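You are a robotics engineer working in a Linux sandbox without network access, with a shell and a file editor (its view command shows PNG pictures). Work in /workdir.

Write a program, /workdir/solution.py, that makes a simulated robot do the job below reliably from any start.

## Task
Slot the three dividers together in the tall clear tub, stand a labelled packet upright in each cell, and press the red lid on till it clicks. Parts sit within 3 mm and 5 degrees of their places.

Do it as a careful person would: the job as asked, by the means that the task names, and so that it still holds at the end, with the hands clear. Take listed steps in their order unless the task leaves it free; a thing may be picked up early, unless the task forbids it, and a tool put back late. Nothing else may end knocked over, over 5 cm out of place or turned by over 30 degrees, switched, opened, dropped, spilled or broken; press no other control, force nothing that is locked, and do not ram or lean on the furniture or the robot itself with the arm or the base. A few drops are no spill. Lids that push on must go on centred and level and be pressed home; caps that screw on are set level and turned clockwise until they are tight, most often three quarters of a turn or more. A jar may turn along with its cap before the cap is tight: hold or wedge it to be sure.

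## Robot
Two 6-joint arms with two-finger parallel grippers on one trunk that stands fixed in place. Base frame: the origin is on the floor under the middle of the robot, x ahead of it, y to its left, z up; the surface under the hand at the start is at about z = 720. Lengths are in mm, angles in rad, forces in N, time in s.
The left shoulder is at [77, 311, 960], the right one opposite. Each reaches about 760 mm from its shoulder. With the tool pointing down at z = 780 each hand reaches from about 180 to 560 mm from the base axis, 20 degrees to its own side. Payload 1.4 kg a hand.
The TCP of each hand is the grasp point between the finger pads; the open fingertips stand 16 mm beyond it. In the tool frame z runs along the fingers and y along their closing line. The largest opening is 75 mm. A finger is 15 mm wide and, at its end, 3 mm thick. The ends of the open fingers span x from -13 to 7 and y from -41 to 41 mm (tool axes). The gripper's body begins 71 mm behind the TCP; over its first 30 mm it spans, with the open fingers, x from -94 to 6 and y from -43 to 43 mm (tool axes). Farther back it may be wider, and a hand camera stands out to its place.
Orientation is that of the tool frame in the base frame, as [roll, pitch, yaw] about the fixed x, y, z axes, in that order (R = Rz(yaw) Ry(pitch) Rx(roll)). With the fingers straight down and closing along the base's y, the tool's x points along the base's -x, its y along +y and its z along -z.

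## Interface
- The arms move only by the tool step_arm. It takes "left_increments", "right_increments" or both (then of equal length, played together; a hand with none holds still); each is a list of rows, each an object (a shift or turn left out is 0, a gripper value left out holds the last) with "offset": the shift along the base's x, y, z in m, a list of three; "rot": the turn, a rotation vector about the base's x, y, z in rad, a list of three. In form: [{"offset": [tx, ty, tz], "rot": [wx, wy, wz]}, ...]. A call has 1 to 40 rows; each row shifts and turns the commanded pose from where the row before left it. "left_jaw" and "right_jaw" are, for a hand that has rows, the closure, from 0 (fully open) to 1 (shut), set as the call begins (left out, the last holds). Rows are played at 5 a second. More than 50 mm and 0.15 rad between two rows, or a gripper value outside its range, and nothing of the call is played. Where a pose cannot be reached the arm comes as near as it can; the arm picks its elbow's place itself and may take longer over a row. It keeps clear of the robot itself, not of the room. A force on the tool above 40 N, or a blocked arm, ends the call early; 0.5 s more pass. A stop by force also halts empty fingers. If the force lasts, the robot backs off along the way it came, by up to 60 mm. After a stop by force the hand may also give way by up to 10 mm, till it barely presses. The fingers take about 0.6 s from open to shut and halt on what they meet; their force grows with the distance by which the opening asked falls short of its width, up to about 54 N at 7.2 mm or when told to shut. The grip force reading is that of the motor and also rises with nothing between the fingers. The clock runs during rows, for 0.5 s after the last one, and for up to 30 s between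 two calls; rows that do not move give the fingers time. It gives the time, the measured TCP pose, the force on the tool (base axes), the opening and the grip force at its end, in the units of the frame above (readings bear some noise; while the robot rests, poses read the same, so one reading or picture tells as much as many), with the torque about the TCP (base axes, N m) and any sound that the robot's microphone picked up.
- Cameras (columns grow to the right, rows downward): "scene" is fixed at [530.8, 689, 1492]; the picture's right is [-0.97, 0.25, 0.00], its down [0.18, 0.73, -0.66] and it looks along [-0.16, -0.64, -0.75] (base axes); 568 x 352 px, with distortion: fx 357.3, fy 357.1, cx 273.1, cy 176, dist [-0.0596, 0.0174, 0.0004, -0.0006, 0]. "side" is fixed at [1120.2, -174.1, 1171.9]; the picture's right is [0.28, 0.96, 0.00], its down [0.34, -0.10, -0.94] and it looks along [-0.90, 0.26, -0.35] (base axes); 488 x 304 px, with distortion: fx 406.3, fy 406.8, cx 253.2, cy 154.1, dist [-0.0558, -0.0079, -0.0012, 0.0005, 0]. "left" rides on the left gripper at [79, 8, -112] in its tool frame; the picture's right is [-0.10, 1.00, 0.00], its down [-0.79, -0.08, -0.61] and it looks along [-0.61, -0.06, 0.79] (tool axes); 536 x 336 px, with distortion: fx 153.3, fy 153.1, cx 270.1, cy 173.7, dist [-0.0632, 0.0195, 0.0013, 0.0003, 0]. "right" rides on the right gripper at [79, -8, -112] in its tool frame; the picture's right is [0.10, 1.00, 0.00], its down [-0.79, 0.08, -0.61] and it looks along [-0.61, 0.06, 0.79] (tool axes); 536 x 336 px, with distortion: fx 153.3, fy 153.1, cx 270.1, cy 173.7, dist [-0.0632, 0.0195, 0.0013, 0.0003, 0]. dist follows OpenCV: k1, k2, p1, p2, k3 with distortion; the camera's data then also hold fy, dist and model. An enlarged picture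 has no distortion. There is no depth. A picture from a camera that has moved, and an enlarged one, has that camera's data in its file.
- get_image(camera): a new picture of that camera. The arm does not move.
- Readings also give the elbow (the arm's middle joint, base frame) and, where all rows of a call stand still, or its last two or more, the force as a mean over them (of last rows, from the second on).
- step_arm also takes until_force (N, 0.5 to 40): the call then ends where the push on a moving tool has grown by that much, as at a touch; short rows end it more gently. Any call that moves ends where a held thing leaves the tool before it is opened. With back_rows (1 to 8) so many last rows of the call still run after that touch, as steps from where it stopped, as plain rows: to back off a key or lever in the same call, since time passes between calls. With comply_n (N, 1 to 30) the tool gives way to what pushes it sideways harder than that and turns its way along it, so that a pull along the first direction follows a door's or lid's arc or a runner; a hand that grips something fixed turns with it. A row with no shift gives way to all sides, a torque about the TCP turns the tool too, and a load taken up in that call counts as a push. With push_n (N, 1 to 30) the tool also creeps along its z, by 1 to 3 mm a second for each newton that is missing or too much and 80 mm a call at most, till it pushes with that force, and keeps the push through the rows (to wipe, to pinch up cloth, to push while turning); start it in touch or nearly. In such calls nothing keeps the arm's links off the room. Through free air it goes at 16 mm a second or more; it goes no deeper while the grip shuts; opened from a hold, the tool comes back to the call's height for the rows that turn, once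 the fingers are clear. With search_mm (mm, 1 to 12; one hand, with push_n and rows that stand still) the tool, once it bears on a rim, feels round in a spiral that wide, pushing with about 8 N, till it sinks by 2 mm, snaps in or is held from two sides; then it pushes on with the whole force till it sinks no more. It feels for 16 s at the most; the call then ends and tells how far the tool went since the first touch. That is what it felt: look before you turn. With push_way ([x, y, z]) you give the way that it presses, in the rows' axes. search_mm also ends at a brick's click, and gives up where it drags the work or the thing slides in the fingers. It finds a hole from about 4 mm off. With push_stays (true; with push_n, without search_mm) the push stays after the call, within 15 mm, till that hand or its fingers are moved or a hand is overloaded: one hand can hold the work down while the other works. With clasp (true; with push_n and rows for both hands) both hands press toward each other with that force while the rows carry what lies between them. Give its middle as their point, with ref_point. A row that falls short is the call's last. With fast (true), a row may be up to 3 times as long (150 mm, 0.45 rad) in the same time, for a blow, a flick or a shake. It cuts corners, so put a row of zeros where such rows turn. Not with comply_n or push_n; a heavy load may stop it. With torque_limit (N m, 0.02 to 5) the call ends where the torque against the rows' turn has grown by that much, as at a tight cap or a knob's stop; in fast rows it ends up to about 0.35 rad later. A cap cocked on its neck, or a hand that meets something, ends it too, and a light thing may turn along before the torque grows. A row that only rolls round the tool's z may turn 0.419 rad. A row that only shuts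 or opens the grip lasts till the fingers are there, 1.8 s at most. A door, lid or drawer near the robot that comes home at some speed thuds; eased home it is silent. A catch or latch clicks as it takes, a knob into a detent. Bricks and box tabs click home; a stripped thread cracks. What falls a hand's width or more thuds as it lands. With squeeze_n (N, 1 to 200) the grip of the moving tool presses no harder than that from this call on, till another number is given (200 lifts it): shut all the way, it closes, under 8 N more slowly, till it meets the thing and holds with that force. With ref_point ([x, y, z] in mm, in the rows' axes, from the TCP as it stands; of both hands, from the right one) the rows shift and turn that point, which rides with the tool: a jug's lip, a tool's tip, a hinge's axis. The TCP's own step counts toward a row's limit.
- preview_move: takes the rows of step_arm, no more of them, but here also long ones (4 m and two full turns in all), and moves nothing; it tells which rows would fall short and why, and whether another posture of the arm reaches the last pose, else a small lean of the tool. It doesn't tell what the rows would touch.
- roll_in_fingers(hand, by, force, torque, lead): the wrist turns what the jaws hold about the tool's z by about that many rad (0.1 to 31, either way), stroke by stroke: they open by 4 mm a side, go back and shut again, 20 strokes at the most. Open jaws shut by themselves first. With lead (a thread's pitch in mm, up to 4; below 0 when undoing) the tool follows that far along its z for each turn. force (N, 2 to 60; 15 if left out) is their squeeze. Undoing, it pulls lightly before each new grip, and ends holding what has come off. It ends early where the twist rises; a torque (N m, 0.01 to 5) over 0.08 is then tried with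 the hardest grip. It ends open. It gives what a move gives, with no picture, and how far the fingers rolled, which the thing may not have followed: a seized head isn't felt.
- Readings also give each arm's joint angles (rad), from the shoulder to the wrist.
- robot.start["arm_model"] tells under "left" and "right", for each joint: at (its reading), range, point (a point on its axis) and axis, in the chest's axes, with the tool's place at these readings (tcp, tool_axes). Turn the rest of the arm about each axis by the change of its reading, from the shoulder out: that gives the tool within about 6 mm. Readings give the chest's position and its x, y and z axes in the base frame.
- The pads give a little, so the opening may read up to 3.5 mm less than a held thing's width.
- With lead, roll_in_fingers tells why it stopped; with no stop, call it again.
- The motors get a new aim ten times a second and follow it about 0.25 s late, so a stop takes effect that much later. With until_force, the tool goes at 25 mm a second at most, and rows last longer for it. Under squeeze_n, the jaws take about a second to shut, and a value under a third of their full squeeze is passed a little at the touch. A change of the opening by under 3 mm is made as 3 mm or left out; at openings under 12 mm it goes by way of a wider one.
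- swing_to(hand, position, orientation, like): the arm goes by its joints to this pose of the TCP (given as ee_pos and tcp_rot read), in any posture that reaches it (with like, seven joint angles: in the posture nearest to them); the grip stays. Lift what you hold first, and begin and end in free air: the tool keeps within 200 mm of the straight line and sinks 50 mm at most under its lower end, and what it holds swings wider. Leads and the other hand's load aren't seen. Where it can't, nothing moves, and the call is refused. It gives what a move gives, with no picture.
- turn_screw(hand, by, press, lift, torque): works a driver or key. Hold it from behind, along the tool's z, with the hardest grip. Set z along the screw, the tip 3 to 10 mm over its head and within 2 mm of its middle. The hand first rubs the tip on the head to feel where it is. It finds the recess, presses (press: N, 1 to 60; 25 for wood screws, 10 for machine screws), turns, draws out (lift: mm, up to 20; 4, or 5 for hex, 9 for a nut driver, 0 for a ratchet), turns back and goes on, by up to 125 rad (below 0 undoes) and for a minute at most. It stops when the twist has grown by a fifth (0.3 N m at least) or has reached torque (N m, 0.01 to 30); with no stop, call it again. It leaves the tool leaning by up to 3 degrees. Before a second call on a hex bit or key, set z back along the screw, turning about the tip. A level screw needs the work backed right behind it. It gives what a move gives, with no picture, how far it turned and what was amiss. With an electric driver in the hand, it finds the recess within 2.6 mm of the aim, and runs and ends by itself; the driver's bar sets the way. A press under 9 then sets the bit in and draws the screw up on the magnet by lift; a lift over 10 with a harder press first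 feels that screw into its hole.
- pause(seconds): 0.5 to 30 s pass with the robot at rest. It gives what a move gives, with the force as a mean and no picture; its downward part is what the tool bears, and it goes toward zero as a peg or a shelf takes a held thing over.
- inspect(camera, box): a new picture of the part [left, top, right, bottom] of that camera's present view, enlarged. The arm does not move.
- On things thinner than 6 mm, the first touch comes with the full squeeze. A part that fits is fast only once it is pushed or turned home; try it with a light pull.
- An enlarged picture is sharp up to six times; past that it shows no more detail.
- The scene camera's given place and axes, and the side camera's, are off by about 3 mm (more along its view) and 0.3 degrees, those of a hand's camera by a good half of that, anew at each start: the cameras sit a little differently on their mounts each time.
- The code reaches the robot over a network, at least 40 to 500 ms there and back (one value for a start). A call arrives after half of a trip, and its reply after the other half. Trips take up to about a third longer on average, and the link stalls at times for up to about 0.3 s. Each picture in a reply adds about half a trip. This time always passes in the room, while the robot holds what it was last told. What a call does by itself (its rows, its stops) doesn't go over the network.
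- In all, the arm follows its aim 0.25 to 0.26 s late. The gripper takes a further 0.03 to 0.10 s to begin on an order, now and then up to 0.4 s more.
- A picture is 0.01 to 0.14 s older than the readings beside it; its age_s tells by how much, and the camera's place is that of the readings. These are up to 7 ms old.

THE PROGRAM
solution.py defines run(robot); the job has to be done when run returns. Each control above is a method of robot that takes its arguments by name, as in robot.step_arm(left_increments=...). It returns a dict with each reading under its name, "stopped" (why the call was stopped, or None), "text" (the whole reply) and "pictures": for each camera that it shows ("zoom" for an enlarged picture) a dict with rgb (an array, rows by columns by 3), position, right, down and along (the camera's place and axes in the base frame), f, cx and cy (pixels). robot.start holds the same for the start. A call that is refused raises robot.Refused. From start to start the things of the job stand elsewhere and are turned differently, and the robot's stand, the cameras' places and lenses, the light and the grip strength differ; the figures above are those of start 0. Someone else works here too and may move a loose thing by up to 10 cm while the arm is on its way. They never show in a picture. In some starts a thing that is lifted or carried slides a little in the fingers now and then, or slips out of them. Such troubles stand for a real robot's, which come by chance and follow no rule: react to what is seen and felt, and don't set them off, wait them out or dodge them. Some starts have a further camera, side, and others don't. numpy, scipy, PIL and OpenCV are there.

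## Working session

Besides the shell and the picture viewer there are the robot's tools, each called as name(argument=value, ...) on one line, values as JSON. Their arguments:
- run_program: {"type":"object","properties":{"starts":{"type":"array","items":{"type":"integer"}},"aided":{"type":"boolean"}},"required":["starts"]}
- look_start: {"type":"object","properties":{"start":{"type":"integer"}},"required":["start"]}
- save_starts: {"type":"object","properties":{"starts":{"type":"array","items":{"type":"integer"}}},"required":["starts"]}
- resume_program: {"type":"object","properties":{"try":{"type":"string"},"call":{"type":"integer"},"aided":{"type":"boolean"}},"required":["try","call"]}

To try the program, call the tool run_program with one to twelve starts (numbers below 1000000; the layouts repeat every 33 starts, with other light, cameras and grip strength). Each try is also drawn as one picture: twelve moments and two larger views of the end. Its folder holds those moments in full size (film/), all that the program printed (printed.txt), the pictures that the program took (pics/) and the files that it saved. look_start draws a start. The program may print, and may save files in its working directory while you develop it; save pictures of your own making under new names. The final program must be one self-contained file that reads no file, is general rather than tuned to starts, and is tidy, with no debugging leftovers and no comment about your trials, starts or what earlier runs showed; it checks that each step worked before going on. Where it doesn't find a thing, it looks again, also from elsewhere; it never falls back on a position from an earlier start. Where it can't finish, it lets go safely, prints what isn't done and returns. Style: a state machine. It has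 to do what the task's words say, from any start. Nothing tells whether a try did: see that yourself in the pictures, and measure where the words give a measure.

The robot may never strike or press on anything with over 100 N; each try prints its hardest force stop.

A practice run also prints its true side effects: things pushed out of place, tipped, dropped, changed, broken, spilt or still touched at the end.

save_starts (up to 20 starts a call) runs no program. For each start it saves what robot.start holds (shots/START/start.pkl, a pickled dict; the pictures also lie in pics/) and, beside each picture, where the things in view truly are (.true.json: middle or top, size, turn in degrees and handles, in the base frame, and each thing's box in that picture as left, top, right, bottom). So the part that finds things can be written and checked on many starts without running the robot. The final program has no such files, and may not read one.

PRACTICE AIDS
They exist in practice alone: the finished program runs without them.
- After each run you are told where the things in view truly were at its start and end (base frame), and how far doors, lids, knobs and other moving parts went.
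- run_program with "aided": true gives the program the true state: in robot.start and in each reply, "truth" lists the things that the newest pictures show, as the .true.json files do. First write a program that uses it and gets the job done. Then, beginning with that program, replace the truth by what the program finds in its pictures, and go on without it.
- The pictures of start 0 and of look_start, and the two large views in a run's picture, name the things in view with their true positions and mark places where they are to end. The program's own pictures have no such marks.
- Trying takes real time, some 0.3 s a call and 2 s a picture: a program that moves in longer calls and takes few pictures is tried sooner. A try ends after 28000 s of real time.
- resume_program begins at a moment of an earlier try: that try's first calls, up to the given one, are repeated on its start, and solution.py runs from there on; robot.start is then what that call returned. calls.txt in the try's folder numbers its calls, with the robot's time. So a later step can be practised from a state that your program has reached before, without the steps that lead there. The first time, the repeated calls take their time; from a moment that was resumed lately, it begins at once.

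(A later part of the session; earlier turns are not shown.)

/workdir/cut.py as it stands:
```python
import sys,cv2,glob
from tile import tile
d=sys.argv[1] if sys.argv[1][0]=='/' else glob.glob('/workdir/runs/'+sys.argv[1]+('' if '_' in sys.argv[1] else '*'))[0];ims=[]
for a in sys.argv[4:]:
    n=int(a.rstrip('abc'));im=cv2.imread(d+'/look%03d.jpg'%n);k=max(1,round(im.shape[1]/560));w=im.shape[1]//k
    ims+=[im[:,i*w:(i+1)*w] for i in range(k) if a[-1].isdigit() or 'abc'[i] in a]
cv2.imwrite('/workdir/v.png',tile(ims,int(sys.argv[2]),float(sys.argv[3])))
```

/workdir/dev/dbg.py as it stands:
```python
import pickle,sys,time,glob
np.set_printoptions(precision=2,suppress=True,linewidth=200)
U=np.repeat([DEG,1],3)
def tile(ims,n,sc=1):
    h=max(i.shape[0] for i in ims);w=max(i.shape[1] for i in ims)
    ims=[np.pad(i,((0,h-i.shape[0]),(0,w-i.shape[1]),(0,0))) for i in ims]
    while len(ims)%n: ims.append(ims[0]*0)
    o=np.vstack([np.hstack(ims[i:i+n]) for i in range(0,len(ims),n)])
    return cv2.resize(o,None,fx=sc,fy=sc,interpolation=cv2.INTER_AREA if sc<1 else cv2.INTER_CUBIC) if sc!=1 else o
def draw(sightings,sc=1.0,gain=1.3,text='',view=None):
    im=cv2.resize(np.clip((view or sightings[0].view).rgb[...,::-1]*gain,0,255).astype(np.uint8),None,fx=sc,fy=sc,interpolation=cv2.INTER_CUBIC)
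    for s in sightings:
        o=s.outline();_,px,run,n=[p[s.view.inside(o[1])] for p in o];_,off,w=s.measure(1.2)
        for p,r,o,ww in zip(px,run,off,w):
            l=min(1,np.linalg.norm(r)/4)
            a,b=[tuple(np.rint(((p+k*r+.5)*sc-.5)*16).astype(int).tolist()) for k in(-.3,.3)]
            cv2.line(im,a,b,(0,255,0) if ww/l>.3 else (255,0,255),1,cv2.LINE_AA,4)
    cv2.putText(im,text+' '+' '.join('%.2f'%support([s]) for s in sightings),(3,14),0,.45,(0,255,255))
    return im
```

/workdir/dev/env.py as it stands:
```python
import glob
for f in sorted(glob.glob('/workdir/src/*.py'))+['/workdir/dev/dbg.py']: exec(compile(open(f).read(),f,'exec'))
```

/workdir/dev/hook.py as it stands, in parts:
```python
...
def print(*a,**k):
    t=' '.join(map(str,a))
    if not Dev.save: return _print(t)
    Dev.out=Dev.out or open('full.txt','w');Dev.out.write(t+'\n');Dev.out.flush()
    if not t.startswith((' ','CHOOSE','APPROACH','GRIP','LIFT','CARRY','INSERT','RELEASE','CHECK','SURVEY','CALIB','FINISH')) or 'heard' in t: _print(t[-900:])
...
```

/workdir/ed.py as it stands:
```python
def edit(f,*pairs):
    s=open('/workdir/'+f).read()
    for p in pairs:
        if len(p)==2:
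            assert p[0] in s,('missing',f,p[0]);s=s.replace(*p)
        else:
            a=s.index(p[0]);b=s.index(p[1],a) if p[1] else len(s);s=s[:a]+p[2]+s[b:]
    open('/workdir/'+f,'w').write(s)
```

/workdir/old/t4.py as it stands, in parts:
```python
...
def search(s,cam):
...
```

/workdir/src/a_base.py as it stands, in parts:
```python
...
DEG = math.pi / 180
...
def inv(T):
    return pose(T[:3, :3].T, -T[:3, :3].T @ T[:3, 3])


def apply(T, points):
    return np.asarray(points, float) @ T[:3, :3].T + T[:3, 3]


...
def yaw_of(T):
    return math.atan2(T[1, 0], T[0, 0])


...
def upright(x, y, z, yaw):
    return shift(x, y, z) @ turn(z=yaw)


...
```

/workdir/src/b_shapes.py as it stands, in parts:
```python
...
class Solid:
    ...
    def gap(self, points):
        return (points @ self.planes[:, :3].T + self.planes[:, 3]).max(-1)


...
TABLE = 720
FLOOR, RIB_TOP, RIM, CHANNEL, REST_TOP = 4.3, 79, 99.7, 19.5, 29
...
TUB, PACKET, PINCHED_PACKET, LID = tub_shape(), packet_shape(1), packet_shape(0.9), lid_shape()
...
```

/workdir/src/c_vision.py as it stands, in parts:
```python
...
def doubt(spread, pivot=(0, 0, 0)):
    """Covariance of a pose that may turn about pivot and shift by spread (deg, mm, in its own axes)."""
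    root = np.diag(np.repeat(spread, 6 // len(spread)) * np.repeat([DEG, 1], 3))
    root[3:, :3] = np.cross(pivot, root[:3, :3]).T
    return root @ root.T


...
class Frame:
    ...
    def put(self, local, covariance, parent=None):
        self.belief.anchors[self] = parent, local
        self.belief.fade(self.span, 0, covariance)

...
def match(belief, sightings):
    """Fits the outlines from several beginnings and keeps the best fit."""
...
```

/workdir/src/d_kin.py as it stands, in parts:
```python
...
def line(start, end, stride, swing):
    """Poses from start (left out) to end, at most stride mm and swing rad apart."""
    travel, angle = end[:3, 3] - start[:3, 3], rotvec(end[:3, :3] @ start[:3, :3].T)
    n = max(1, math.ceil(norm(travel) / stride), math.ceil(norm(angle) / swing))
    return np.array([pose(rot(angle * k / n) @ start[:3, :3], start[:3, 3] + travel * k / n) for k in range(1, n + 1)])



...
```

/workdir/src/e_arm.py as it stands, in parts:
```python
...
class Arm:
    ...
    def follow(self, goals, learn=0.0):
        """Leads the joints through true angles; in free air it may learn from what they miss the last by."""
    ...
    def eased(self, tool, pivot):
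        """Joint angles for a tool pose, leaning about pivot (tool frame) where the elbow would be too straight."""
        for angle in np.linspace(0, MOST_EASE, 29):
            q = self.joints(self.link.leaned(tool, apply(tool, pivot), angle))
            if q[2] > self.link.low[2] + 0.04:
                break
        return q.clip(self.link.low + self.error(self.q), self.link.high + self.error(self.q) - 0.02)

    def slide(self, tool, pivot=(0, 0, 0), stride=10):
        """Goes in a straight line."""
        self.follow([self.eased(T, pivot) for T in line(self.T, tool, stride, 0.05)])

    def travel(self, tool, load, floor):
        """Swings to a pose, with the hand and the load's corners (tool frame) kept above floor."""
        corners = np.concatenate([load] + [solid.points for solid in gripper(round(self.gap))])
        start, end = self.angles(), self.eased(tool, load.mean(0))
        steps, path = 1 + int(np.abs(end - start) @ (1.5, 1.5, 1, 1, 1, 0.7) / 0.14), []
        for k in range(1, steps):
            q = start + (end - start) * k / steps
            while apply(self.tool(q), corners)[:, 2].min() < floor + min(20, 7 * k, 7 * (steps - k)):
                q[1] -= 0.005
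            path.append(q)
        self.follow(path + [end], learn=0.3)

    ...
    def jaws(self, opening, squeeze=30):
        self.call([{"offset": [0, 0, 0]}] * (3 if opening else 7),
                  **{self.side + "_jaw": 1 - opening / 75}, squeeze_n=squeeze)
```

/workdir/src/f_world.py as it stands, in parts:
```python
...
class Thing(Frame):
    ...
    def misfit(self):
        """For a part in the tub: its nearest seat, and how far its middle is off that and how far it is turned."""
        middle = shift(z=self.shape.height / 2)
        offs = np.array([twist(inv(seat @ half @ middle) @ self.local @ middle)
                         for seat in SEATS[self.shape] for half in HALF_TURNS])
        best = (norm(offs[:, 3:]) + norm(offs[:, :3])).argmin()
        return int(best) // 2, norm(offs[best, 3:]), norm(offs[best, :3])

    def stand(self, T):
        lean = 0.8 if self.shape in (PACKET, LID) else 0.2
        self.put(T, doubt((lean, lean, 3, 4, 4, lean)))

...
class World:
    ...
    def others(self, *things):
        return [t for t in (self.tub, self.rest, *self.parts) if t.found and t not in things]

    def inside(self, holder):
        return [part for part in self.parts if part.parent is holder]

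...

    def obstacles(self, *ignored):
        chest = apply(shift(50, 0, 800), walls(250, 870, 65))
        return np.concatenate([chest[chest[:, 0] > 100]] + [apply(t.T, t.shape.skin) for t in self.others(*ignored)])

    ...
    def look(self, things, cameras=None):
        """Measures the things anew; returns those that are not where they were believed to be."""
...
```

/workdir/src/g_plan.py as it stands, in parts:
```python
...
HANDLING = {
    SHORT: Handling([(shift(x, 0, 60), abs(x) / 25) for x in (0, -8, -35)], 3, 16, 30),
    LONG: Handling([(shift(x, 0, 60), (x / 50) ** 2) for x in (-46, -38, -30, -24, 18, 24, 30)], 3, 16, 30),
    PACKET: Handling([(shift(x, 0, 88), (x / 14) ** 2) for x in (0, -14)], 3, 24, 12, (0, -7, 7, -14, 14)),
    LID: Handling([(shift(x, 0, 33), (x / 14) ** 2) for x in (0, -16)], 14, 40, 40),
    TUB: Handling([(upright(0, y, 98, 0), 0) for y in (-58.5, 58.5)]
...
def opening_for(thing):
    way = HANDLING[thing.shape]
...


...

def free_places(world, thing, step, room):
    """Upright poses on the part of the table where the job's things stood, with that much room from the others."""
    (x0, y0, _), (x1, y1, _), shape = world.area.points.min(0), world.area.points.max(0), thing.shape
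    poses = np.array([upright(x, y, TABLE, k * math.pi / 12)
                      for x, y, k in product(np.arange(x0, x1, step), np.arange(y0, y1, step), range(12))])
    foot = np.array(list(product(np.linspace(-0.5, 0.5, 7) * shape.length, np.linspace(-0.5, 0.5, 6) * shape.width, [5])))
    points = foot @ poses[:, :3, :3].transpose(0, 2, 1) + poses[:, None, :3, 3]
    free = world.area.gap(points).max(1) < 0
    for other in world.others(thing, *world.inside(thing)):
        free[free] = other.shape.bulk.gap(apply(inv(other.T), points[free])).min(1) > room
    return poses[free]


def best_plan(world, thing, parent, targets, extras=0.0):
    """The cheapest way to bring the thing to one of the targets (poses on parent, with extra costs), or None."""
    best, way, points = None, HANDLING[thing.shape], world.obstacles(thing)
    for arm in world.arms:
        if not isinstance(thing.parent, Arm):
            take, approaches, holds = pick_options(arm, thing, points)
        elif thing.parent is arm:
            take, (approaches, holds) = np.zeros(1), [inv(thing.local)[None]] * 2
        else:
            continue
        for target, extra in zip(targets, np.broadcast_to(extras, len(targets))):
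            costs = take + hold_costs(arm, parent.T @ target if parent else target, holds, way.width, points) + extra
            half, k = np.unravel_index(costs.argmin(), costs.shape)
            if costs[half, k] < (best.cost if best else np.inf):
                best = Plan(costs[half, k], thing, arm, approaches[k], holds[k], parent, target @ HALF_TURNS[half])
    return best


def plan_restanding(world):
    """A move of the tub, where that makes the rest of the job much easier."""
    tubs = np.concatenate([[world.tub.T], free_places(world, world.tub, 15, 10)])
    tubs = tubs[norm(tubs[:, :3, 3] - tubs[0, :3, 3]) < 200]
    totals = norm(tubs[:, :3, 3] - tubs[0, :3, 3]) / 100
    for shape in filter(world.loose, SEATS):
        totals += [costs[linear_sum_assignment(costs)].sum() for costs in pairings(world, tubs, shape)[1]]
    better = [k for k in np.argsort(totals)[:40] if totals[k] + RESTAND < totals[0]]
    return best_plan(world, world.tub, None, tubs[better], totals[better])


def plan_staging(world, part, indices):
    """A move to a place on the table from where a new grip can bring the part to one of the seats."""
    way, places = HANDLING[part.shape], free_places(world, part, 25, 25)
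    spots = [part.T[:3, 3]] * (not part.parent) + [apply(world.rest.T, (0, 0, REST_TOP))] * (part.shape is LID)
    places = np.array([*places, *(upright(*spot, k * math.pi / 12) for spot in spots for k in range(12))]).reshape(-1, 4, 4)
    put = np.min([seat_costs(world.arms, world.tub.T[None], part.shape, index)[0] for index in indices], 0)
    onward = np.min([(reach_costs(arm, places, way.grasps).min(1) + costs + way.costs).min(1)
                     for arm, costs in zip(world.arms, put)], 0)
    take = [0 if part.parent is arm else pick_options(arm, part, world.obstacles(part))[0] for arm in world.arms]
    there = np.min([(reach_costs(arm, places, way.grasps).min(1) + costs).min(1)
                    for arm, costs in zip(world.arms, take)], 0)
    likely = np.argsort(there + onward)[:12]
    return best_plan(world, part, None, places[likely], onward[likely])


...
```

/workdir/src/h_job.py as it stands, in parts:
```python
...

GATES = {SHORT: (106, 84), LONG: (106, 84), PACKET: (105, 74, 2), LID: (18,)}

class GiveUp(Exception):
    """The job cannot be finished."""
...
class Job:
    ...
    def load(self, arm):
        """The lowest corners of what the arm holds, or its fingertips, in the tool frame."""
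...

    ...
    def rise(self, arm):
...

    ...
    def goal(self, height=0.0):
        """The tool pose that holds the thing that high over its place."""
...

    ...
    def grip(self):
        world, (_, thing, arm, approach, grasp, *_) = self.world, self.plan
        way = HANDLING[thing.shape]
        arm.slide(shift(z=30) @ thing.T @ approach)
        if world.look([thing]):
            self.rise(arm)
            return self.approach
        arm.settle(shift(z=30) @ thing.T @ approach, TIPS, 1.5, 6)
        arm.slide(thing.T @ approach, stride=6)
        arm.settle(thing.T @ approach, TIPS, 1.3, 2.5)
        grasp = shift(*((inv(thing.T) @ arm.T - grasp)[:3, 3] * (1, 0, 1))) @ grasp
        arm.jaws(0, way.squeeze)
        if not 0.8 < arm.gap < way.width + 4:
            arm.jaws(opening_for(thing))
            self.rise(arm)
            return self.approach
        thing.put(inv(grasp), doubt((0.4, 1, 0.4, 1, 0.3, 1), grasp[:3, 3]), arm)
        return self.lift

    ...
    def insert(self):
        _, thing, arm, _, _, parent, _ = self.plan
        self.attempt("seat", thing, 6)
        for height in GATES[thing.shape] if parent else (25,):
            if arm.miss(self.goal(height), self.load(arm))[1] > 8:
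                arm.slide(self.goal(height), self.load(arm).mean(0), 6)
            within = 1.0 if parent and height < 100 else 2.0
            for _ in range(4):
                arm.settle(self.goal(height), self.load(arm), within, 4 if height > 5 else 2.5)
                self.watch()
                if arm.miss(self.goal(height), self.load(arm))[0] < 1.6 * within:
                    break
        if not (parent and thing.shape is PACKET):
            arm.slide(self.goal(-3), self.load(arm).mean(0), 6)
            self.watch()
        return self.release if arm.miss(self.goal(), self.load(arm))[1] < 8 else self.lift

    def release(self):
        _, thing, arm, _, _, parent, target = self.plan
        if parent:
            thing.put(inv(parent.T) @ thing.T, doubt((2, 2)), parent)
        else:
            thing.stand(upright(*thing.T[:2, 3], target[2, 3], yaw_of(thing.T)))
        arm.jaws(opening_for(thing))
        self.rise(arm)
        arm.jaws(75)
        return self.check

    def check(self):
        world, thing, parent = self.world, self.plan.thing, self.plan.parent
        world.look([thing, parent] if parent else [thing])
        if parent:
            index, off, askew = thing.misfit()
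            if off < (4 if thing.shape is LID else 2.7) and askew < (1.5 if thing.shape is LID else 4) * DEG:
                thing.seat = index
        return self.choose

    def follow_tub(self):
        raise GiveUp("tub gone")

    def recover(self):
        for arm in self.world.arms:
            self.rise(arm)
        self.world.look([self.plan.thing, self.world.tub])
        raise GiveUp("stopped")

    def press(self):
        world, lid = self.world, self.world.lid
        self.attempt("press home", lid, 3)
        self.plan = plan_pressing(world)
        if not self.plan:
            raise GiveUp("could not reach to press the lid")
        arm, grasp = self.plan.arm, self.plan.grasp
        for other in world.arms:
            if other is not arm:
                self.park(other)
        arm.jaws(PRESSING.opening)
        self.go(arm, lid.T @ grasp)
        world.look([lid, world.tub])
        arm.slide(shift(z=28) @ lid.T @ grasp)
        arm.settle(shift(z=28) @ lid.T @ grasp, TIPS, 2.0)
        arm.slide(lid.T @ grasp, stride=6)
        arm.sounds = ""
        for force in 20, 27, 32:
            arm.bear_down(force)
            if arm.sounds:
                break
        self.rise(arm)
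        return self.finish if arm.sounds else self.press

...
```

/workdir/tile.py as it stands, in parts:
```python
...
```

```bash
cd /workdir; du -sh runs; df -h /workdir | tail -1; cat > summ.py <<'E'
import sys,re,glob,numpy as np
for d in sorted(sum([glob.glob('runs/%s*'%a if '_' not in a else 'runs/'+a) for a in sys.argv[1:]],[])):
    t=open(d+'/full.txt').read();o=''
    for blk in re.split(r'\n(?=APPROACH)',t)[1:]:
        m=re.match(r'APPROACH c(\d+) \d+s (\w+).*? (left|right) cost ([\d.]+).* to \[(.*)\]',blk)
        sl=[np.array(x.split(),float) for x in re.findall(r'slid \[(.*?)\]',blk)]
        mf=re.findall(r'misfit \[(.*?)\]',blk.split('PRESS')[0]);mf=np.array(mf[-1].split(),float) if mf else np.zeros(6)
        o+=' %s%s@%s'%(m[2][:2].title(),m[3][0],m[1])+(':%.1f'%np.hypot(*mf[3:5]) if 'CHECK' in blk else ':--')
        if sl and (np.abs(np.array(sl)).max(0)>[4,3,3,4.5,2,5]).any(): o+='S%d/%d'%(np.abs(np.array(sl))[:,:3].max(),np.abs(np.array(sl))[:,3:].max())
        for k,c,n in('MISSING','M',0),('INSERT','I',1),('STOPPED','!',0),('candidates','F',0):
            if blk.count(k)>n: o+=c+str(blk.count(k))
    s=np.array(re.findall(r'settle \S+ \S+ -> (\S+) \S+ in (\d)',t),float)
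    print(d[5:],o,'| settle',int(s[:,1].sum()) if len(s) else '',int((s[:,1]==5).sum()) if len(s) else '',re.findall(r'Done|Not finished.*|Traceback',t))
E
python3 summ.py 016
```

```text
3.0G	runs
/dev/vda        252G  4.6G   77G   6% /
016_start0  Shl@66:1.0 Lol@106:1.0 Lol@143:0.8 Par@182:1.4 Par@232:1.4 Par@271:1.4 Par@315:0.9 Par@361:0.7 Par@399:0.4 Lil@447:0.2 | settle 57 3 ['Done']
016_start1  Shr@67:0.8 Lor@112:1.0 Lor@153:0.7 Par@193:1.2M2 Par@238:0.6M1 Par@280:1.6S1/7M1 Par@332:1.6M1 Par@375:0.6M2 Par@431:1.5M1 Lir@475:0.1 | settle 75 2 ['Done']
016_start10  Shl@66:0.5 Lol@104:5.1S1/8 Lor@144:2.8 Lol@185:1.3S3/1 Par@229:0.7S0/5 Par@272:1.3 Pal@311:0.9 Pal@360:1.0 Par@404:1.3 Par@452:1.5 Lil@500:0.2 | settle 58 1 ['Done']
016_start5  Shl@67:3.2M1 Lol@108:0.5 Lol@147:1.0S3/8 Par@184:1.1 Par@224:1.1 Pal@262:0.6 Par@313:0.3 Par@357:1.0 Par@398:1.5 Lil@467:0.5 | settle 54 4 ['Done']
016_start6  Tur@66:1.9 Shr@103:1.0S0/7 Lor@145:0.9 Lor@194:0.8M1 Par@241:0.4 Par@284:0.2 Par@329:0.3 Par@372:0.7 Par@426:1.5 Par@471:1.0 Lil@519:0.4S20/2 Lir@569:0.7I4 | settle 118 4 ['Done']
016_start7  Shr@66:0.8 Lor@115:0.4 Lor@154:0.9 Par@192:1.2 Par@232:0.5 Par@271:0.4 Par@314:1.3 Par@356:1.0 Par@396:2.1 Lil@436:0.2 | settle 47 0 ['Done']
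016_start8  Shr@66:0.8 Lor@109:0.8 Lor@151:0.4 Par@193:2.3 Par@233:1.5 Par@283:0.8S2/8 Par@329:1.0 Par@370:1.0 Par@419:1.0 Lil@492:0.3S31/6M2 Lir@557:0.1S3/3I2 | settle 112 10 ['Done']
016_start9  Tur@66:1.1 Shr@104:0.8 Lor@147:0.9 Lor@193:0.9 Par@239:1.7 Par@281:0.9 Par@318:1.0 Par@354:0.2 Par@398:0.2 Par@436:1.0 Lil@478:1.0 Lir@515:0.3 | settle 47 0 ['Done']
```

```bash
cd /workdir; cat > show.py <<'E'
import sys,re
t=open('runs/%s/full.txt'%sys.argv[1]).read().split('\n');c=0
for l in t:
    m=re.search(r' c(\d+) ',l)
    if m: c=int(m[1])
    if int(sys.argv[2])<=c<=int(sys.argv[3]):
        l=re.sub(r' +',' ',l);l=re.sub(r' [\d.]+s( |$)',' ',l,1).replace('[ ','[').replace(' ]',']')
        if len(sys.argv)<5: l=re.sub(r'(\| \S* ?tub \S+) .*',r'\1',l)
        print(l[:230])
E
python3 show.py 016_start6 519 600; echo; python3 show.py 016_start8 492 560
```

```text
 look 101 c519 packet 0.74 (s0.69/21 r0.69/28 l0.66/15) err [-2.8 -4.4 0.3] yaw -0.5 tilt 0.3/0 | tub 0.83
 misfit [0.3 0.2 -0.2 0.2 1. 0.1] gap 74.9 F [3.0, 1.3, -1.2] slid 
CHOOSE c519 
APPROACH c519 lid left cost 0.0 at [533. 203.] grasp [0. 0. 33.] tilt 10 to [439. 2. 749.]
 look 102 c528 lid 0.91 (s0.88/68 r0.86/58 l0.90/80) err [-2.3 -4.1 -0.1] yaw 0.2 tilt 1.1/1
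GRIP c528 
 look 103 c532 lid 0.91 (s0.88/62 r0.87/56 l0.89/68) err [-2.4 -4. 0.] yaw 0.2 tilt 1.1/1
 settle 2.3 0.7 -> 1.3 0.5 in 2
 settle 0.4 1.2 -> 0.4 1.2 in 0
LIFT c536 
 look 104 c540 lid 0.93 (s0.90/60 r0.90/46 l0.91/64) err [-2.9 -2.9 1.6] yaw 0.4 tilt 0.4/0
 misfit [-0.3 0.4 100.4 222.5 22. 76.5] gap 13.3 F [0.1, 0.6, -2.5] slid [0.1 0.3 -0.1 1. 0. -0.5]
CARRY c540 
 look 105 c544 lid 0.89 (s0.81/66 r0.91/61 l0.87/64) err [-2.3 -3.4 0.3] yaw -0.0 tilt 0.8/1
 misfit [0.6 -0.6 -0. -3. 2.1 78.3] gap 13.3 F [-6.3, 6.4, -2.2] slid [0.1 -0. -0.1 1.4 0.1 -1.1]
INSERT c544 
 settle 10.9 19.6 -> 0.8 -6.8 in 5
 look 106 c553 lid 0.78 (s0.70/61 r0.78/50 l0.78/59) err [-3.5 -4.7 1.2] yaw -0.7 tilt 19.2/19
 misfit [-0. 19.2 0.3 -10. 0.1 18.1] gap 13.3 F [1.1, 0.7, -3.3] slid [0.7 19.6 0.1 -1.3 -0.1 -2.6]
 settle 14.7 -33.1 -> 1.8 0.0 in 3
 look 107 c559 lid 0.88 (s0.84/67 r0.85/50 l0.88/58) err [-2.7 -3.6 1.4] yaw -0.1 tilt 2.7/3
 misfit [-2.5 1. -1.1 -0.2 1.3 26.4] gap 13.3 F [-3.4, 3.7, -1.6] slid [0.9 20.2 0.1 -1.5 -0.1 -2.1]
 look 108 c563 lid 0.90 (s0.85/67 r0.86/44 l0.90/57) err [-2. -3.2 0.7] yaw -0.1 tilt 0.3/1
 misfit [-0.3 0. -0.1 0.3 0.2 -0.3] gap 13.3 F [-5.7, 5.9, 0.2] slid [1. 20.3 0.1 -1.5 -0.1 -1.8]
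RELEASE c563 
CHECK c566 
 look 109 c569 lid 0.92 (s0.89/77 r0.89/68 l0.90/65) err [-2. -2.9 1.5] yaw 0.0 tilt 0.6/1
CHOOSE c569 
APPROACH c569 lid right cost 0.0 at [439. 3.] grasp [0. 0. 33.] tilt 15 to [0. 0. 91.]
 look 110 c578 lid 0.89 (s0.90/68 r0.79/76 l0.91/80) err [-2. -2.8 1.3] yaw -0.0 tilt 0.7/1
GRIP c578 
 look 111 c582 lid 0.93 (s0.89/59 r0.91/70 l0.90/72) err [-2.1 -2.9 1.3] yaw -0.0 tilt 0.8/1
 settle 4.6 0.4 -> 1.2 0.2 in 3
 settle 4.6 -0.6 -> 1.2 1.7 in 1
LIFT c588 
 look 112 c592 lid 0.93 (s0.88/57 r0.92/66 l0.91/70) err [-2.2 -3.1 1.3] yaw -0.1 tilt 0.6/0
 misfit [-0.5 0.2 61.2 -73. 156.4 8.6] gap 13.3 F [0.0, -0.2, -3.9] slid [-0.2 0.8 0. -1.6 -0.1 -1.5]
CARRY c592 
 look 113 c596 lid 0.94 (s0.90/65 r0.92/65 l0.90/58) err [-3.2 -4.1 0.1] yaw 0.3 tilt 0.4/0 | tub 0.86
 misfit [0.1 -0.4 -0.2 -8. 8.5 19.2] gap 13.3 F [-0.7, -0.3, 1.4] slid [-0.2 1.1 0.1 -1.6 -0.1 -1.5]
INSERT c596 
 settle 12.1 1.2 -> 3.1 -4.8 in 5

 look 96 c492 packet 0.64 (s0.50/17 r0.64/35 l0.52/4) err [-2.1 -0.1 0.3] yaw 0.1 tilt 0.2/0 | tub 0.79
 misfit [0.2 0.1 0.8 -0.2 1. 0.3] gap 74.5 F [7.8, 3.9, 0.9] slid 
CHOOSE c492 
APPROACH c492 lid left cost 0.1 at [542. 241.] grasp [0. 0. 33.] tilt 10 to [444. 61. 749.]
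 look 97 c501 lid 0.92 (s0.90/84 r0.86/56 l0.92/76) err [-2.5 0. -0.5] yaw 0.3 tilt 0.9/1
GRIP c501 
 look 98 c505 lid 0.92 (s0.89/72 r0.84/55 l0.93/67) err [-2.6 0. -0.4] yaw 0.3 tilt 0.9/1
 settle 1.5 -0.5 -> 0.4 0.0 in 1
 settle 0.3 1.0 -> 0.3 1.0 in 0
LIFT c508 
 look 99 c512 lid 0.94 (s0.91/70 r0.90/50 l0.93/64) err [-1.4 -1.5 1.2] yaw 0.2 tilt 0.2/0
 misfit [0.1 -0.2 -23.8 203.3 5.3 76.1] gap 13.2 F [-0.6, 1.0, -4.0] slid [0.1 0. -0.1 1.2 0.2 0.5]
CARRY c512 
 look 100 c516 lid 0.94 (s0.90/62 r0.89/53 l0.93/64) err [-1.4 0.1 0.4] yaw -0.1 tilt 0.9/1
 misfit [0.9 -0. -0.1 -1.3 5. 76.3] gap 13.2 F [-0.1, 1.0, -0.3] slid [0. 0. -0.1 1.5 0. 0.]
INSERT c516 
 settle 20.5 28.8 -> 20.5 22.0 in 5
 look 101 c525 MISSING lid 0.11 (s0.13/66 r0.06/55 l0.13/63) err [-3.7 1.6 -3.] yaw 0.2 tilt 5.1/16
 misfit [-4.8 1.7 0.3 -4.2 -19.4 47.] gap 14.7 F [-1.1, 3.1, 12.3] slid [0. 0. -0.1 1.5 0. 0.]
 settle 20.5 22.0 -> 10.9 -7.8 in 5
 look 102 c533 lid 0.94 (s0.90/66 r0.88/42 l0.93/65) err [-0.9 -1. 1.2] yaw 0.5 tilt 27.8/28
 misfit [0.8 27.8 0.3 -1.1 5.4 20.9] gap 13.2 F [3.4, -0.6, -0.4] slid [-0.5 -30.9 -0.2 6.5 0.1 2.2]
 settle 11.7 -41.8 -> 3.1 -4.8 in 5
 look 103 c541 lid 0.93 (s0.86/34 r0.87/51 l0.93/64) err [-1.9 0.2 1.] yaw -0.1 tilt 1.1/1
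 misfit [-1. 0.4 -1.1 0.7 2.9 20.9] gap 13.2 F [-4.8, 5.7, -0.1] slid [-0.5 -31. -0.3 6.7 0.1 1.9]
 settle 4.9 -4.1 -> 1.8 -0.1 in 3
 look 104 c547 lid 0.93 (s0.86/37 r0.87/51 l0.93/64) err [-1.3 -0.5 -0.] yaw 0.2 tilt 1.4/2
 misfit [-1.3 0.5 -0.8 0. 0.6 24.9] gap 13.2 F [-5.7, 3.8, 0.0] slid [-0.5 -31. -0.3 6.7 0. 1.8]
 look 105 c551 lid 0.89 (s0.84/31 r0.79/50 l0.92/64) err [-1.3 -0.1 0.4] yaw -0.2 tilt 0.1/0
 misfit [-0.1 -0.1 -0.2 0.2 -0.2 0.3] gap 13.2 F [-5.9, 7.3, 1.9] slid [-0.4 -30.9 -0.3 6.8 0. 1.8]
RELEASE c551 
CHECK c554 
 look 106 c557 MISSING lid 0.15 (s0.10/52 r0.20/66 l0.12/58) err [-3.2 -3.1 1.1] yaw -0.2 tilt 0.0/9
CHOOSE c557 
APPROACH c557 lid right cost 0.1 at [445. 61.] grasp [0. 0. 33.] tilt 20 to [0. 0. 91.]/workdir/show.py:7: DeprecationWarning: 'count' is passed as positional argument
  l=re.sub(r' +',' ',l);l=re.sub(r' [\d.]+s( |$)',' ',l,1).replace('[ ','[').replace(' ]',']')
/workdir/show.py:7: DeprecationWarning: 'count' is passed as positional argument
  l=re.sub(r' +',' ',l);l=re.sub(r' [\d.]+s( |$)',' ',l,1).replace('[ ','[').replace(' ]',']')
```

```bash
cd /workdir && sed -i "s/' ',l,1)/' ',l,count=1)/" show.py; rm -f v.png; python3 cut.py 016_start6 3 0.7 106; cp v.png /tmp/a.png; python3 cut.py 016_start8 3 0.7 101 106; python3 -c "
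import cv2,numpy as np
from tile import tile
a=cv2.imread('/tmp/a.png');b=cv2.imread('v.png');w=min(a.shape[1],b.shape[1]);cv2.imwrite('v.png',np.vstack([a[:,:w],b[:,:w]]))"; python3 show.py 016_start6 596 672 | grep -v "^ look"
```

```text
 misfit [0.1 -0.4 -0.2 -8. 8.5 19.2] gap 13.3 F [-0.7, -0.3, 1.4] slid [-0.2 1.1 0.1 -1.6 -0.1 -1.5]
INSERT c596 
 settle 12.1 1.2 -> 3.1 -4.8 in 5
 misfit [-0.7 0.4 0.1 -3.3 -0.6 12.5] gap 13.3 F [0.1, 0.7, -3.1] slid [-0.2 1. 0.1 -1.6 -0.1 -1.6]
 settle 3.4 -5.5 -> 0.8 -2.7 in 3
 misfit [-0.6 -0.1 0. -1. -0.1 14.8] gap 13.3 F [-0.2, 1.0, -2.6] slid [-0.1 1. 0.1 -1.6 -0.1 -1.6]
 misfit [0. -0.9 0.1 5.9 1.5 10.2] gap 13.3 F [-1.8, 1.4, 4.0] slid [-0.2 0.7 0.1 -1.5 -0.1 -1.2]
LIFT c614 
 misfit [-0. -0.9 0.2 6.7 2.4 17.1] gap 13.3 F [-1.7, -0.7, -3.9] slid [-0.2 0.5 0. -1.6 -0.1 -1.6]
CARRY c618 
 misfit [-0.1 -0.8 -0.1 3.2 0.8 19.7] gap 13.3 F [10.0, 4.0, 0.1] slid [-0.2 0.6 0. -1.5 -0.1 -1.6]
INSERT c622 
 settle 3.5 1.7 -> 0.9 0.0 in 1
 misfit [-0.2 -0.3 -0. 0.9 0.1 18.3] gap 13.3 F [-6.3, -1.1, -0.6] slid [-0.2 0.7 0. -1.6 -0.1 -1.4]
 misfit [0.1 0.7 -0.1 4. 1. 8.1] gap 13.3 F [3.5, 1.9, 5.7] slid [-0.3 -1. 0.1 -1.3 -0.1 -1.2]
LIFT c630 
 misfit [0. 0.7 -0.1 3.8 1.3 15.7] gap 13.3 F [-0.3, -0.7, -3.0] slid [-0.4 -1.2 0.1 -1.3 -0.1 -1.5]
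CARRY c634 
 misfit [-0.1 0.4 -0. -1. 0.7 12.4] gap 13.3 F [4.2, 1.0, 1.1] slid [-0.4 -1.1 0.1 -1.3 -0.1 -1.3]
INSERT c638 
 settle 1.2 -5.6 -> 0.3 -3.4 in 1
 misfit [-0.2 0.2 -0.1 -0.4 0.4 13.9] gap 13.3 F [2.7, 1.6, -3.5] slid [-0.4 -1.1 0.1 -1.3 -0.1 -1.6]
 misfit [0.1 0.6 0. 3.8 1. 8.2] gap 13.3 F [6.3, 2.3, 7.9] slid [-0.5 -2.6 0.1 -1.1 -0.1 -1.]
LIFT c646 
 misfit [0.1 0.5 -0. 6.3 2.3 18.3] gap 13.3 F [-1.6, -0.5, -4.2] slid [-0.6 -2.8 0. -1.1 -0.1 -1.4]
CARRY c650 
 misfit [0.2 -0.8 0.1 3.7 2.6 21.1] gap 13.3 F [9.3, 2.3, -0.7] slid [-0.6 -2.8 0. -1.1 -0.1 -1.3]
INSERT c654 
 settle 4.7 3.1 -> 0.8 0.7 in 4
 misfit [-0.4 -0.1 0.1 0.3 0.1 18.8] gap 13.3 F [0.2, 0.0, 1.1] slid [-0.7 -2.7 -0. -1.1 -0.1 -1.2]
 misfit [-0.3 0.1 0. 0.2 0.3 1.4] gap 13.3 F [0.2, 0.7, 3.5] slid [-0.7 -2.6 -0. -1.1 -0.1 -1.2]
RELEASE c665 
CHECK c668 
 misfit [-0.2 -0.1 -0.2 -0.4 0.6 1.9] gap 74.9 F [-0.2, -0.4, -3.0] slid 
CHOOSE c671 
PRESS c671 
```

View /workdir/v.png

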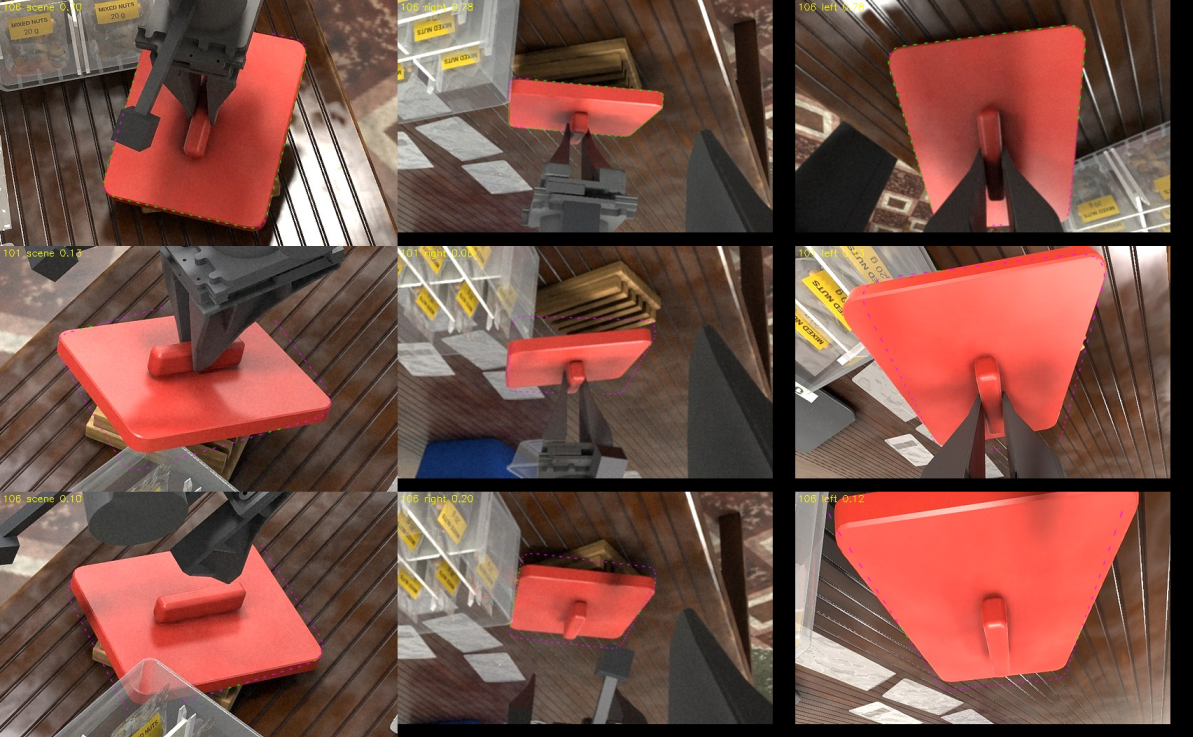

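```bash
cd /workdir && python3 show.py 016_start10 116 186 | grep -v settle; echo;  python3 show.py 016_start5 95 108| grep -v settle; echo; grep MISSING runs/016_start1/full.txt | cut -c1-120
```

```text
LIFT c117 
 look 30 c121 long d 0.78 (s0.69/67 r0.82/44 l0.76/38) err [-2.8 7.2 0.3] yaw 0.6 tilt 0.7/0
 misfit [0.3 0.5 81.9 -179.5 80.9 102.3] gap 2.3 F [-1.1, 0.6, -2.2] slid [0.2 0.1 -0.1 -2.7 -0. -1.1]
CARRY c121 
 look 31 c125 long d 0.67 (s0.56/25 r0.65/42 l0.67/37) err [-2.7 7. -0.4] yaw 0.5 tilt 0.5/0 | tub 0.89
 misfit [-0.1 0.3 -0.1 1.5 -1.4 104.3] gap 2.3 F [-5.0, 3.9, -0.6] slid [0.2 -0. -0.1 -2.4 -0. -0.6]
INSERT c125 
 look 32 c128 long d 0.69 (s0.57/25 r0.67/42 l0.68/37) err [-2.6 6.7 -0.3] yaw 0.5 tilt 0.5/0 | tub 0.88
 misfit [-0.1 0.3 -0.1 1.7 -1.4 104.4] gap 2.3 F [-5.0, 3.9, -0.6] slid [0.2 -0.1 -0.1 -2.1 -0. -0.5]
 look 33 c134 long d 0.69 (s0.63/26 r0.61/44 l0.71/37) err [-2.6 6.9 -0.3] yaw -0.2 tilt 0.7/1 | tub 0.89
 misfit [-0.5 -0.1 0.4 0.8 -0.1 83.5] gap 2.3 F [-4.7, 3.2, -0.1] slid [0.2 0. -0.2 -2.4 -0. -0.3]
 look 34 c138 long d 0.51 (s0.00/3 r0.00/8 l0.72/25) err [-3.4 14.3 -1.] yaw 0.3 tilt 2.1/1 | tub 0.84
 misfit [-0.5 2. -0.1 -7.1 -0.4 -1.2] gap 2.3 F [1.2, -0.6, 3.8] slid [0.2 -1.7 -0.2 -8.3 0. -1.7]
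RELEASE c138 
CHECK c141 
 look 35 c144 long d 0.76 (s0.72/15 r0.53/18 l0.78/42) err [-3.6 13.2 0.2] yaw 0.4 tilt 0.4/0 | tub 0.86
 misfit [-0. 0.3 -0.2 -5.1 -0.5 -0.1] gap 75.0 F [-0.4, 0.1, -2.1] slid 
CHOOSE c144 
APPROACH c144 long divider right cost 0.2 at [386. 12.] grasp [-18. 0. 60.] tilt 15 to [0. 20. 4.]
 look 36 c152 long d 0.71 (s0.78/21 r0.88/39 l0.40/40) err [-3.6 12.1 0.2] yaw 0.4 tilt 0.6/0
 misfit [-0.2 0.3 -0.2 -5. -0.6 -0.1] gap 12.0 F [-4.7, -6.2, -0.7] slid 
GRIP c152 
 look 37 c156 long d 0.57 (s0.51/21 r0.77/32 l0.32/31) err [-3.4 11.2 0.2] yaw 0.5 tilt 0.5/0
 misfit [-0.1 0.4 -0.2 -5.1 -0.6 -0.1] gap 12.0 F [-0.3, 0.5, 3.3] slid 
LIFT c159 
 look 38 c163 long d 0.74 (s0.69/49 r0.64/44 l0.80/40) err [-2.4 10.3 1.2] yaw 0.3 tilt 0.6/1
 misfit [-0.4 -0.2 -0.3 -3.1 -2.4 102.9] gap 2.3 F [0.6, 1.9, -3.0] slid [-0.2 -0.2 0. 0.2 -0.1 -0.6]
CARRY c163 
 look 39 c167 long d 0.77 (s0.78/38 r0.67/42 l0.76/34) err [-3.2 8.8 -0.1] yaw 0.6 tilt 0.6/1 | tub 0.89
 misfit [-0.3 -0.3 0.2 2.8 1. 101.7] gap 2.3 F [6.0, 6.4, 1.1] slid [-0.2 -0.1 0. -1. -0.1 -0.8]
INSERT c167 
 look 40 c171 long d 0.79 (s0.74/39 r0.73/43 l0.80/34) err [-2.8 7.6 0.5] yaw 0.3 tilt 0.8/1 | tub 0.90
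 misfit [-0.3 -0.6 -0.1 3.1 -0.7 102.2] gap 2.3 F [4.1, 3.7, -0.2] slid [-0.2 -0.6 0. -2.6 -0.1 -0.8]
 look 41 c175 long d 0.77 (s0.69/40 r0.76/43 l0.75/36) err [-2.1 6.9 -0.5] yaw 0.4 tilt 0.5/0 | tub 0.89
 misfit [0. 0.5 -0.1 -0.3 -0.3 86.2] gap 2.3 F [0.9, 0.7, 2.1] slid [-0.2 -0.2 0. -2.9 -0.1 -0.3]
 look 42 c179 long d 0.61 (s0.49/11 r0.80/20 l0.31/19) err [-3. 7.2 -0.7] yaw 0.1 tilt 1.4/1 | tub 0.85
 misfit [-0.1 -1.4 0. 1. -0.2 1.] gap 2.3 F [1.3, -1.1, 4.1] slid [-0.2 -1.4 0. -3. -0.1 -0.6]
RELEASE c179 
CHECK c182 
 look 43 c185 long d 0.78 (s0.77/32 r0.88/38 l0.51/28) err [-4.3 6.9 0.3] yaw 0.3 tilt 2.4/0 | tub 0.87
 misfit [-2.2 0.1 0.2 0.5 -2.8 0.1] gap 74.8 F [0.2, 0.4, -2.9] slid 
CHOOSE c185 
APPROACH c185 long divider left cost 0.2 at [447. 138.] grasp [24. 0. 60.] tilt 15 to [0. -20. 4.]

 look 26 c98 short 0.62 (s0.59/38 r0.71/41 l0.45/39) err [-0.4 0.7 0.3] yaw -0.1 tilt 0.2/0 | tub 0.75
 misfit [0.2 0.2 -0.1 0.3 -0.7 86.2] gap 2.2 F [-4.2, 2.9, 0.4] slid [0.1 0.4 -0.1 -0.3 0.1 -4.9]
 look 27 c102 MISSING short 0.21 (s0.08/19 r0.19/24 l0.31/18) err [0.3 0.6 4.7] yaw 0.2 tilt 0.3/1 | tub 0.72
 misfit [-0.1 0.2 0.1 0.1 -0.3 5.6] gap 2.2 F [1.0, -1.1, 5.0] slid [0.1 0.4 -0.1 -0.2 0.2 -5.]
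RELEASE c102 
CHECK c105 
 look 28 c108 short 0.50 (s0.27/32 r0.48/39 l0.62/48) err [-1.4 -0.4 0.1] yaw 0.1 tilt 2.2/0 | tub 0.74
 misfit [-2. 0.3 0.1 1.1 -3. 0.] gap 74.9 F [3.9, -4.1, -2.3] slid 
CHOOSE c108 
APPROACH c108 long divider left cost 0.3 at [460. 126.] grasp [18. 0. 60.] tilt 20 to [0. 20. 4.]

  look 51 c227 0.6s MISSING packet 0.28 (s0.00/0 r0.28/24 l0.00/0) err [ 1.  -1.6  1.2] yaw -0.1 tilt 0.3/1 | tub 0.77 (
  look 52 c232 0.6s MISSING packet 0.24 (s0.00/0 r0.24/24 l0.00/0) err [ 1.1 -1.9  1.3] yaw -0.4 tilt 0.3/1 | tub 0.77 (
  look 60 c274 0.6s MISSING packet 0.36 (s0.00/0 r0.36/16 l0.00/0) err [ 0.5 -1.9  1.3] yaw 0.6 tilt 0.3/1 | tub 0.81 (s
  look 70 c326 0.7s MISSING packet 0.34 (s0.00/8 r0.44/25 l0.00/0) err [-1.2  2.  -9. ] yaw 0.4 tilt 0.5/1 | tub 0.79 (s
  look 78 c369 0.7s MISSING packet 0.26 (s0.00/0 r0.26/24 l0.00/0) err [ 1.  -1.8  0.3] yaw -0.4 tilt 0.5/1 | tub 0.80 (
  look 86 c417 0.7s MISSING packet 0.34 (s0.00/0 r0.34/24 l0.00/0) err [ 1.3 -2.9 -2.6] yaw 0.6 tilt 0.9/1 | tub 0.81 (s
  look 87 c425 0.7s MISSING packet 0.39 (s0.00/0 r0.39/24 l0.00/0) err [ 1.6 -2.5 -4. ] yaw 0.5 tilt 1.0/1 | tub 0.81 (s
  look 95 c469 0.7s MISSING packet 0.37 (s0.17/1 r0.38/26 l0.13/3) err [ 1.8 -2.2  1. ] yaw -0.6 tilt 0.6/2 | tub 0.85 (
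```

```bash
cd /workdir && cat > slides.py <<'E'
exec(open('dev/env.py').read())
import re
for d in sorted(sum([glob.glob('runs/%s*'%a if '_' not in a else 'runs/'+a) for a in sys.argv[1:]],[])):
    t=open(d+'/full.txt').read()
    for blk in re.split(r'\n(?=APPROACH)',t)[1:]:
        m=re.match(r'APPROACH c(\d+) \d+s (\w+).*? (left|right)',blk);Z=[]
        for c,err,sl in re.findall(r'look \d+ c(\d+) [^|\n]*?err \[(.*?)\].*\n.*slid \[(.*?)\]',blk):
            Z.append((int(c),float(sl.split()[5])-float(err.split()[2]),float(sl.split()[1])))
        if Z and (np.ptp([z[1] for z in Z]+[0])>4.5): print(d[5:],m[2],m[1],' '.join('%.0f/%.0f'%z[1:] for z in Z))
E
python3 slides.py 016
```

```text
016_start5 short 67 -3/-0 -4/0 -4/0 -4/0 -5/0 -10/0
016_start5 long 147 -2/-0 -2/-0 -2/-0 -8/-3 -8/-3
016_start5 packet 357 -1/-1 -4/0 -4/1 -5/1 -4/1
016_start5 packet 398 -1/-0 1/0 -0/0 1/0 1/0 -3/0 -3/0 -4/0
016_start6 short 103 -1/-0 -1/-0 -2/-0 -2/-0 -7/-0
016_start8 packet 283 2/-0 -4/1 -4/1 -9/2 -8/2
```

```bash
cd /workdir && python3 - <<'E'
from ed import edit
edit('src/g_plan.py',
("def free_places(","def best_plan(",'''def free_places(world, thing, spots, room, under=None):
    """Upright poses at the spots (x, y, z), in the working area or on a thing under them, with that much room."""
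    shape, span = thing.shape, np.linspace(-0.5, 0.5, 9)
    poses = np.array([upright(*spot, k * math.pi / 12) for spot in spots for k in range(12)])
    foot = np.array(list(product(span * shape.length, span * shape.width, [5])))
    points = foot @ poses[:, :3, :3].transpose(0, 2, 1) + poses[:, None, :3, 3]
    free = world.area.gap(points).max(1) < (40 if under else 0)
    for other in world.others(thing, under, *world.inside(thing)):
        free[free] = other.shape.bulk.gap(apply(inv(other.T), points[free])).min(1) > room
    return poses[free]


'''),
("free_places(world, world.tub, 15, 10)","free_places(world, world.tub, world.spots(15), 10)"),
("    way, places = HANDLING[part.shape], free_places","    put = np.min(",'''    way, places = HANDLING[part.shape], free_places(world, part, world.spots(25), 25)
    if part.shape is LID:
        on_rest = apply(world.rest.T, list(product((-20, 0, 20), (-15, 0, 15), [REST_TOP])))
        places = np.concatenate([places, free_places(world, part, on_rest, 15, world.rest)])
'''))
edit('src/f_world.py',("    def obstacles(self",'''    def spots(self, step):
        (x0, y0, _), (x1, y1, _) = self.area.points.min(0), self.area.points.max(0)
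        return product(np.arange(x0, x1, step), np.arange(y0, y1, step), [TABLE])

    def obstacles(self'''))
edit('src/e_arm.py',
("    def slide(self","    def travel(",'''    def slide(self, tool, pivot=(0, 0, 0), stride=10, gently=0):
        """Goes in a straight line, the first mm of it gently: the wrist trails the more, the faster it goes."""
        poses = line(self.T, tool, 2, 0.01)
        self.follow([self.eased(T, pivot) for k, T in enumerate(poses)
                     if 2 * k < gently or (len(poses) - 1 - k) % (stride // 2) == 0])

'''))
edit('src/h_job.py',
("LID: (18,)}","LID: (20, 13)}"),
("""                arm.slide(self.goal(height), self.load(arm).mean(0), 6)
""","""                arm.slide(self.goal(height), self.load(arm).mean(0), 6, 24)
"""),
("4 if height > 5 else 2.5)","4 if height > 15 else 2.5)"),
("arm.slide(self.goal(-3), self.load(arm).mean(0), 6)","arm.slide(self.goal(-3), self.load(arm).mean(0), 6, 30)"),
("        arm.slide(thing.T @ approach, stride=6)","        arm.slide(thing.T @ approach, stride=4)"),
("    def release(self):","    def press(self):",'''    def release(self):
        _, thing, arm, _, _, parent, target = self.plan
        local = inv(parent.T) @ thing.T if parent else thing.T
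        level = upright(*local[:2, 3], target[2, 3], yaw_of(local))
        if not parent:
            thing.stand(level)
        elif thing.shape is LID:
            thing.put(local, doubt((2, 3)), parent)
        elif thing.shape is PACKET:
            thing.put(level, doubt((1.5, 1, 1.5, 1.5, 1.5, 0.5)), parent)
        else:
            thing.put(target, doubt((0.3, 0.4)), parent)
        arm.jaws(opening_for(thing))
        self.rise(arm)
        arm.jaws(75)
        return self.check

    def check(self):
        world, thing, parent = self.world, self.plan.thing, self.plan.parent
        world.look([thing, parent] if parent else [thing])
        if parent:
            index, off, askew = thing.misfit()
            if off < (4 if thing.shape is LID else 2.7) and askew < (1.5 if thing.shape is LID else 4) * DEG:
                thing.seat = index
        return self.choose

    def follow_tub(self):
        raise GiveUp("tub gone")

    def recover(self):
        for arm in self.world.arms:
            self.rise(arm)
        self.world.look([self.plan.thing, self.world.tub])
        raise GiveUp("stopped")

'''))
E
(python3 t3.py 1 > /tmp/a1 2>&1 & python3 t3.py 2 > /tmp/a2 2>&1; wait); grep -hE "\*Li|FAIL|Error" /tmp/a1 /tmp/a2; ./build.sh; rm -rf runs/00[3-9]*/pics runs/01[0-5]*/pics
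```

```text
14 Shr1 Lor1 Lor1 Par0 Par0 Par1 Par1 Par3 Par3 *Lil2 Lir1 5.0s
16 Shr0 Lor0 Lor1 Par0 Par0 Par0 Par2 Par4 Pal8 *Lil0 Lir0 4.8s
19 *Tur13 Shr0 Lor0 Lor0 Par0 Par0 Par0 Par0 Par0 Par3 *Lil0 Lir0 4.9s
23 Shr0 Lor0 Lor0 Par0 Par0 Par0 Par0 Par2 Par7 *Lil4 Lir3 3.5s
27 *Tur14 Shr0 Lor0 Lor0 Par0 Par0 Par0 Par1 Par1 Par4 *Lil0 Lir0 4.3s
30 *Tur143 Shl4 Lor3 FAIL could not reach to put the long divider in its place 2.4s
14 Shr1 Lor1 Lor1 Par0 Par0 Par0 Par1 Par2 Par3 *Lil3 Lir1 4.7s
16 Shr0 Lor0 Lor1 Par0 Par0 Par2 Par2 Par2 Pal7 *Lil0 Lir0 4.7s
19 Shr0 Lor0 Lor1 Par0 Par0 Par0 Par2 Par2 Par2 *Lil0 Lir0 5.5s
23 Shr0 Lor0 Lor0 Par0 Par0 Par0 Par1 Par3 Par7 *Lil4 Lir4 3.7s
27 *Tur14 Shr0 Lor0 Lor0 Par0 Par0 Par0 Par1 Par1 Par4 *Lil0 Lir0 4.5s
30 *Tur169 Shr8 Lol3 Lol5 Pal6 *Par2 Pal2 Pal11 *Par3 Pal3 Pal11 FAIL could not reach to put the packet in its place 8.2s
1554 solution.py
```

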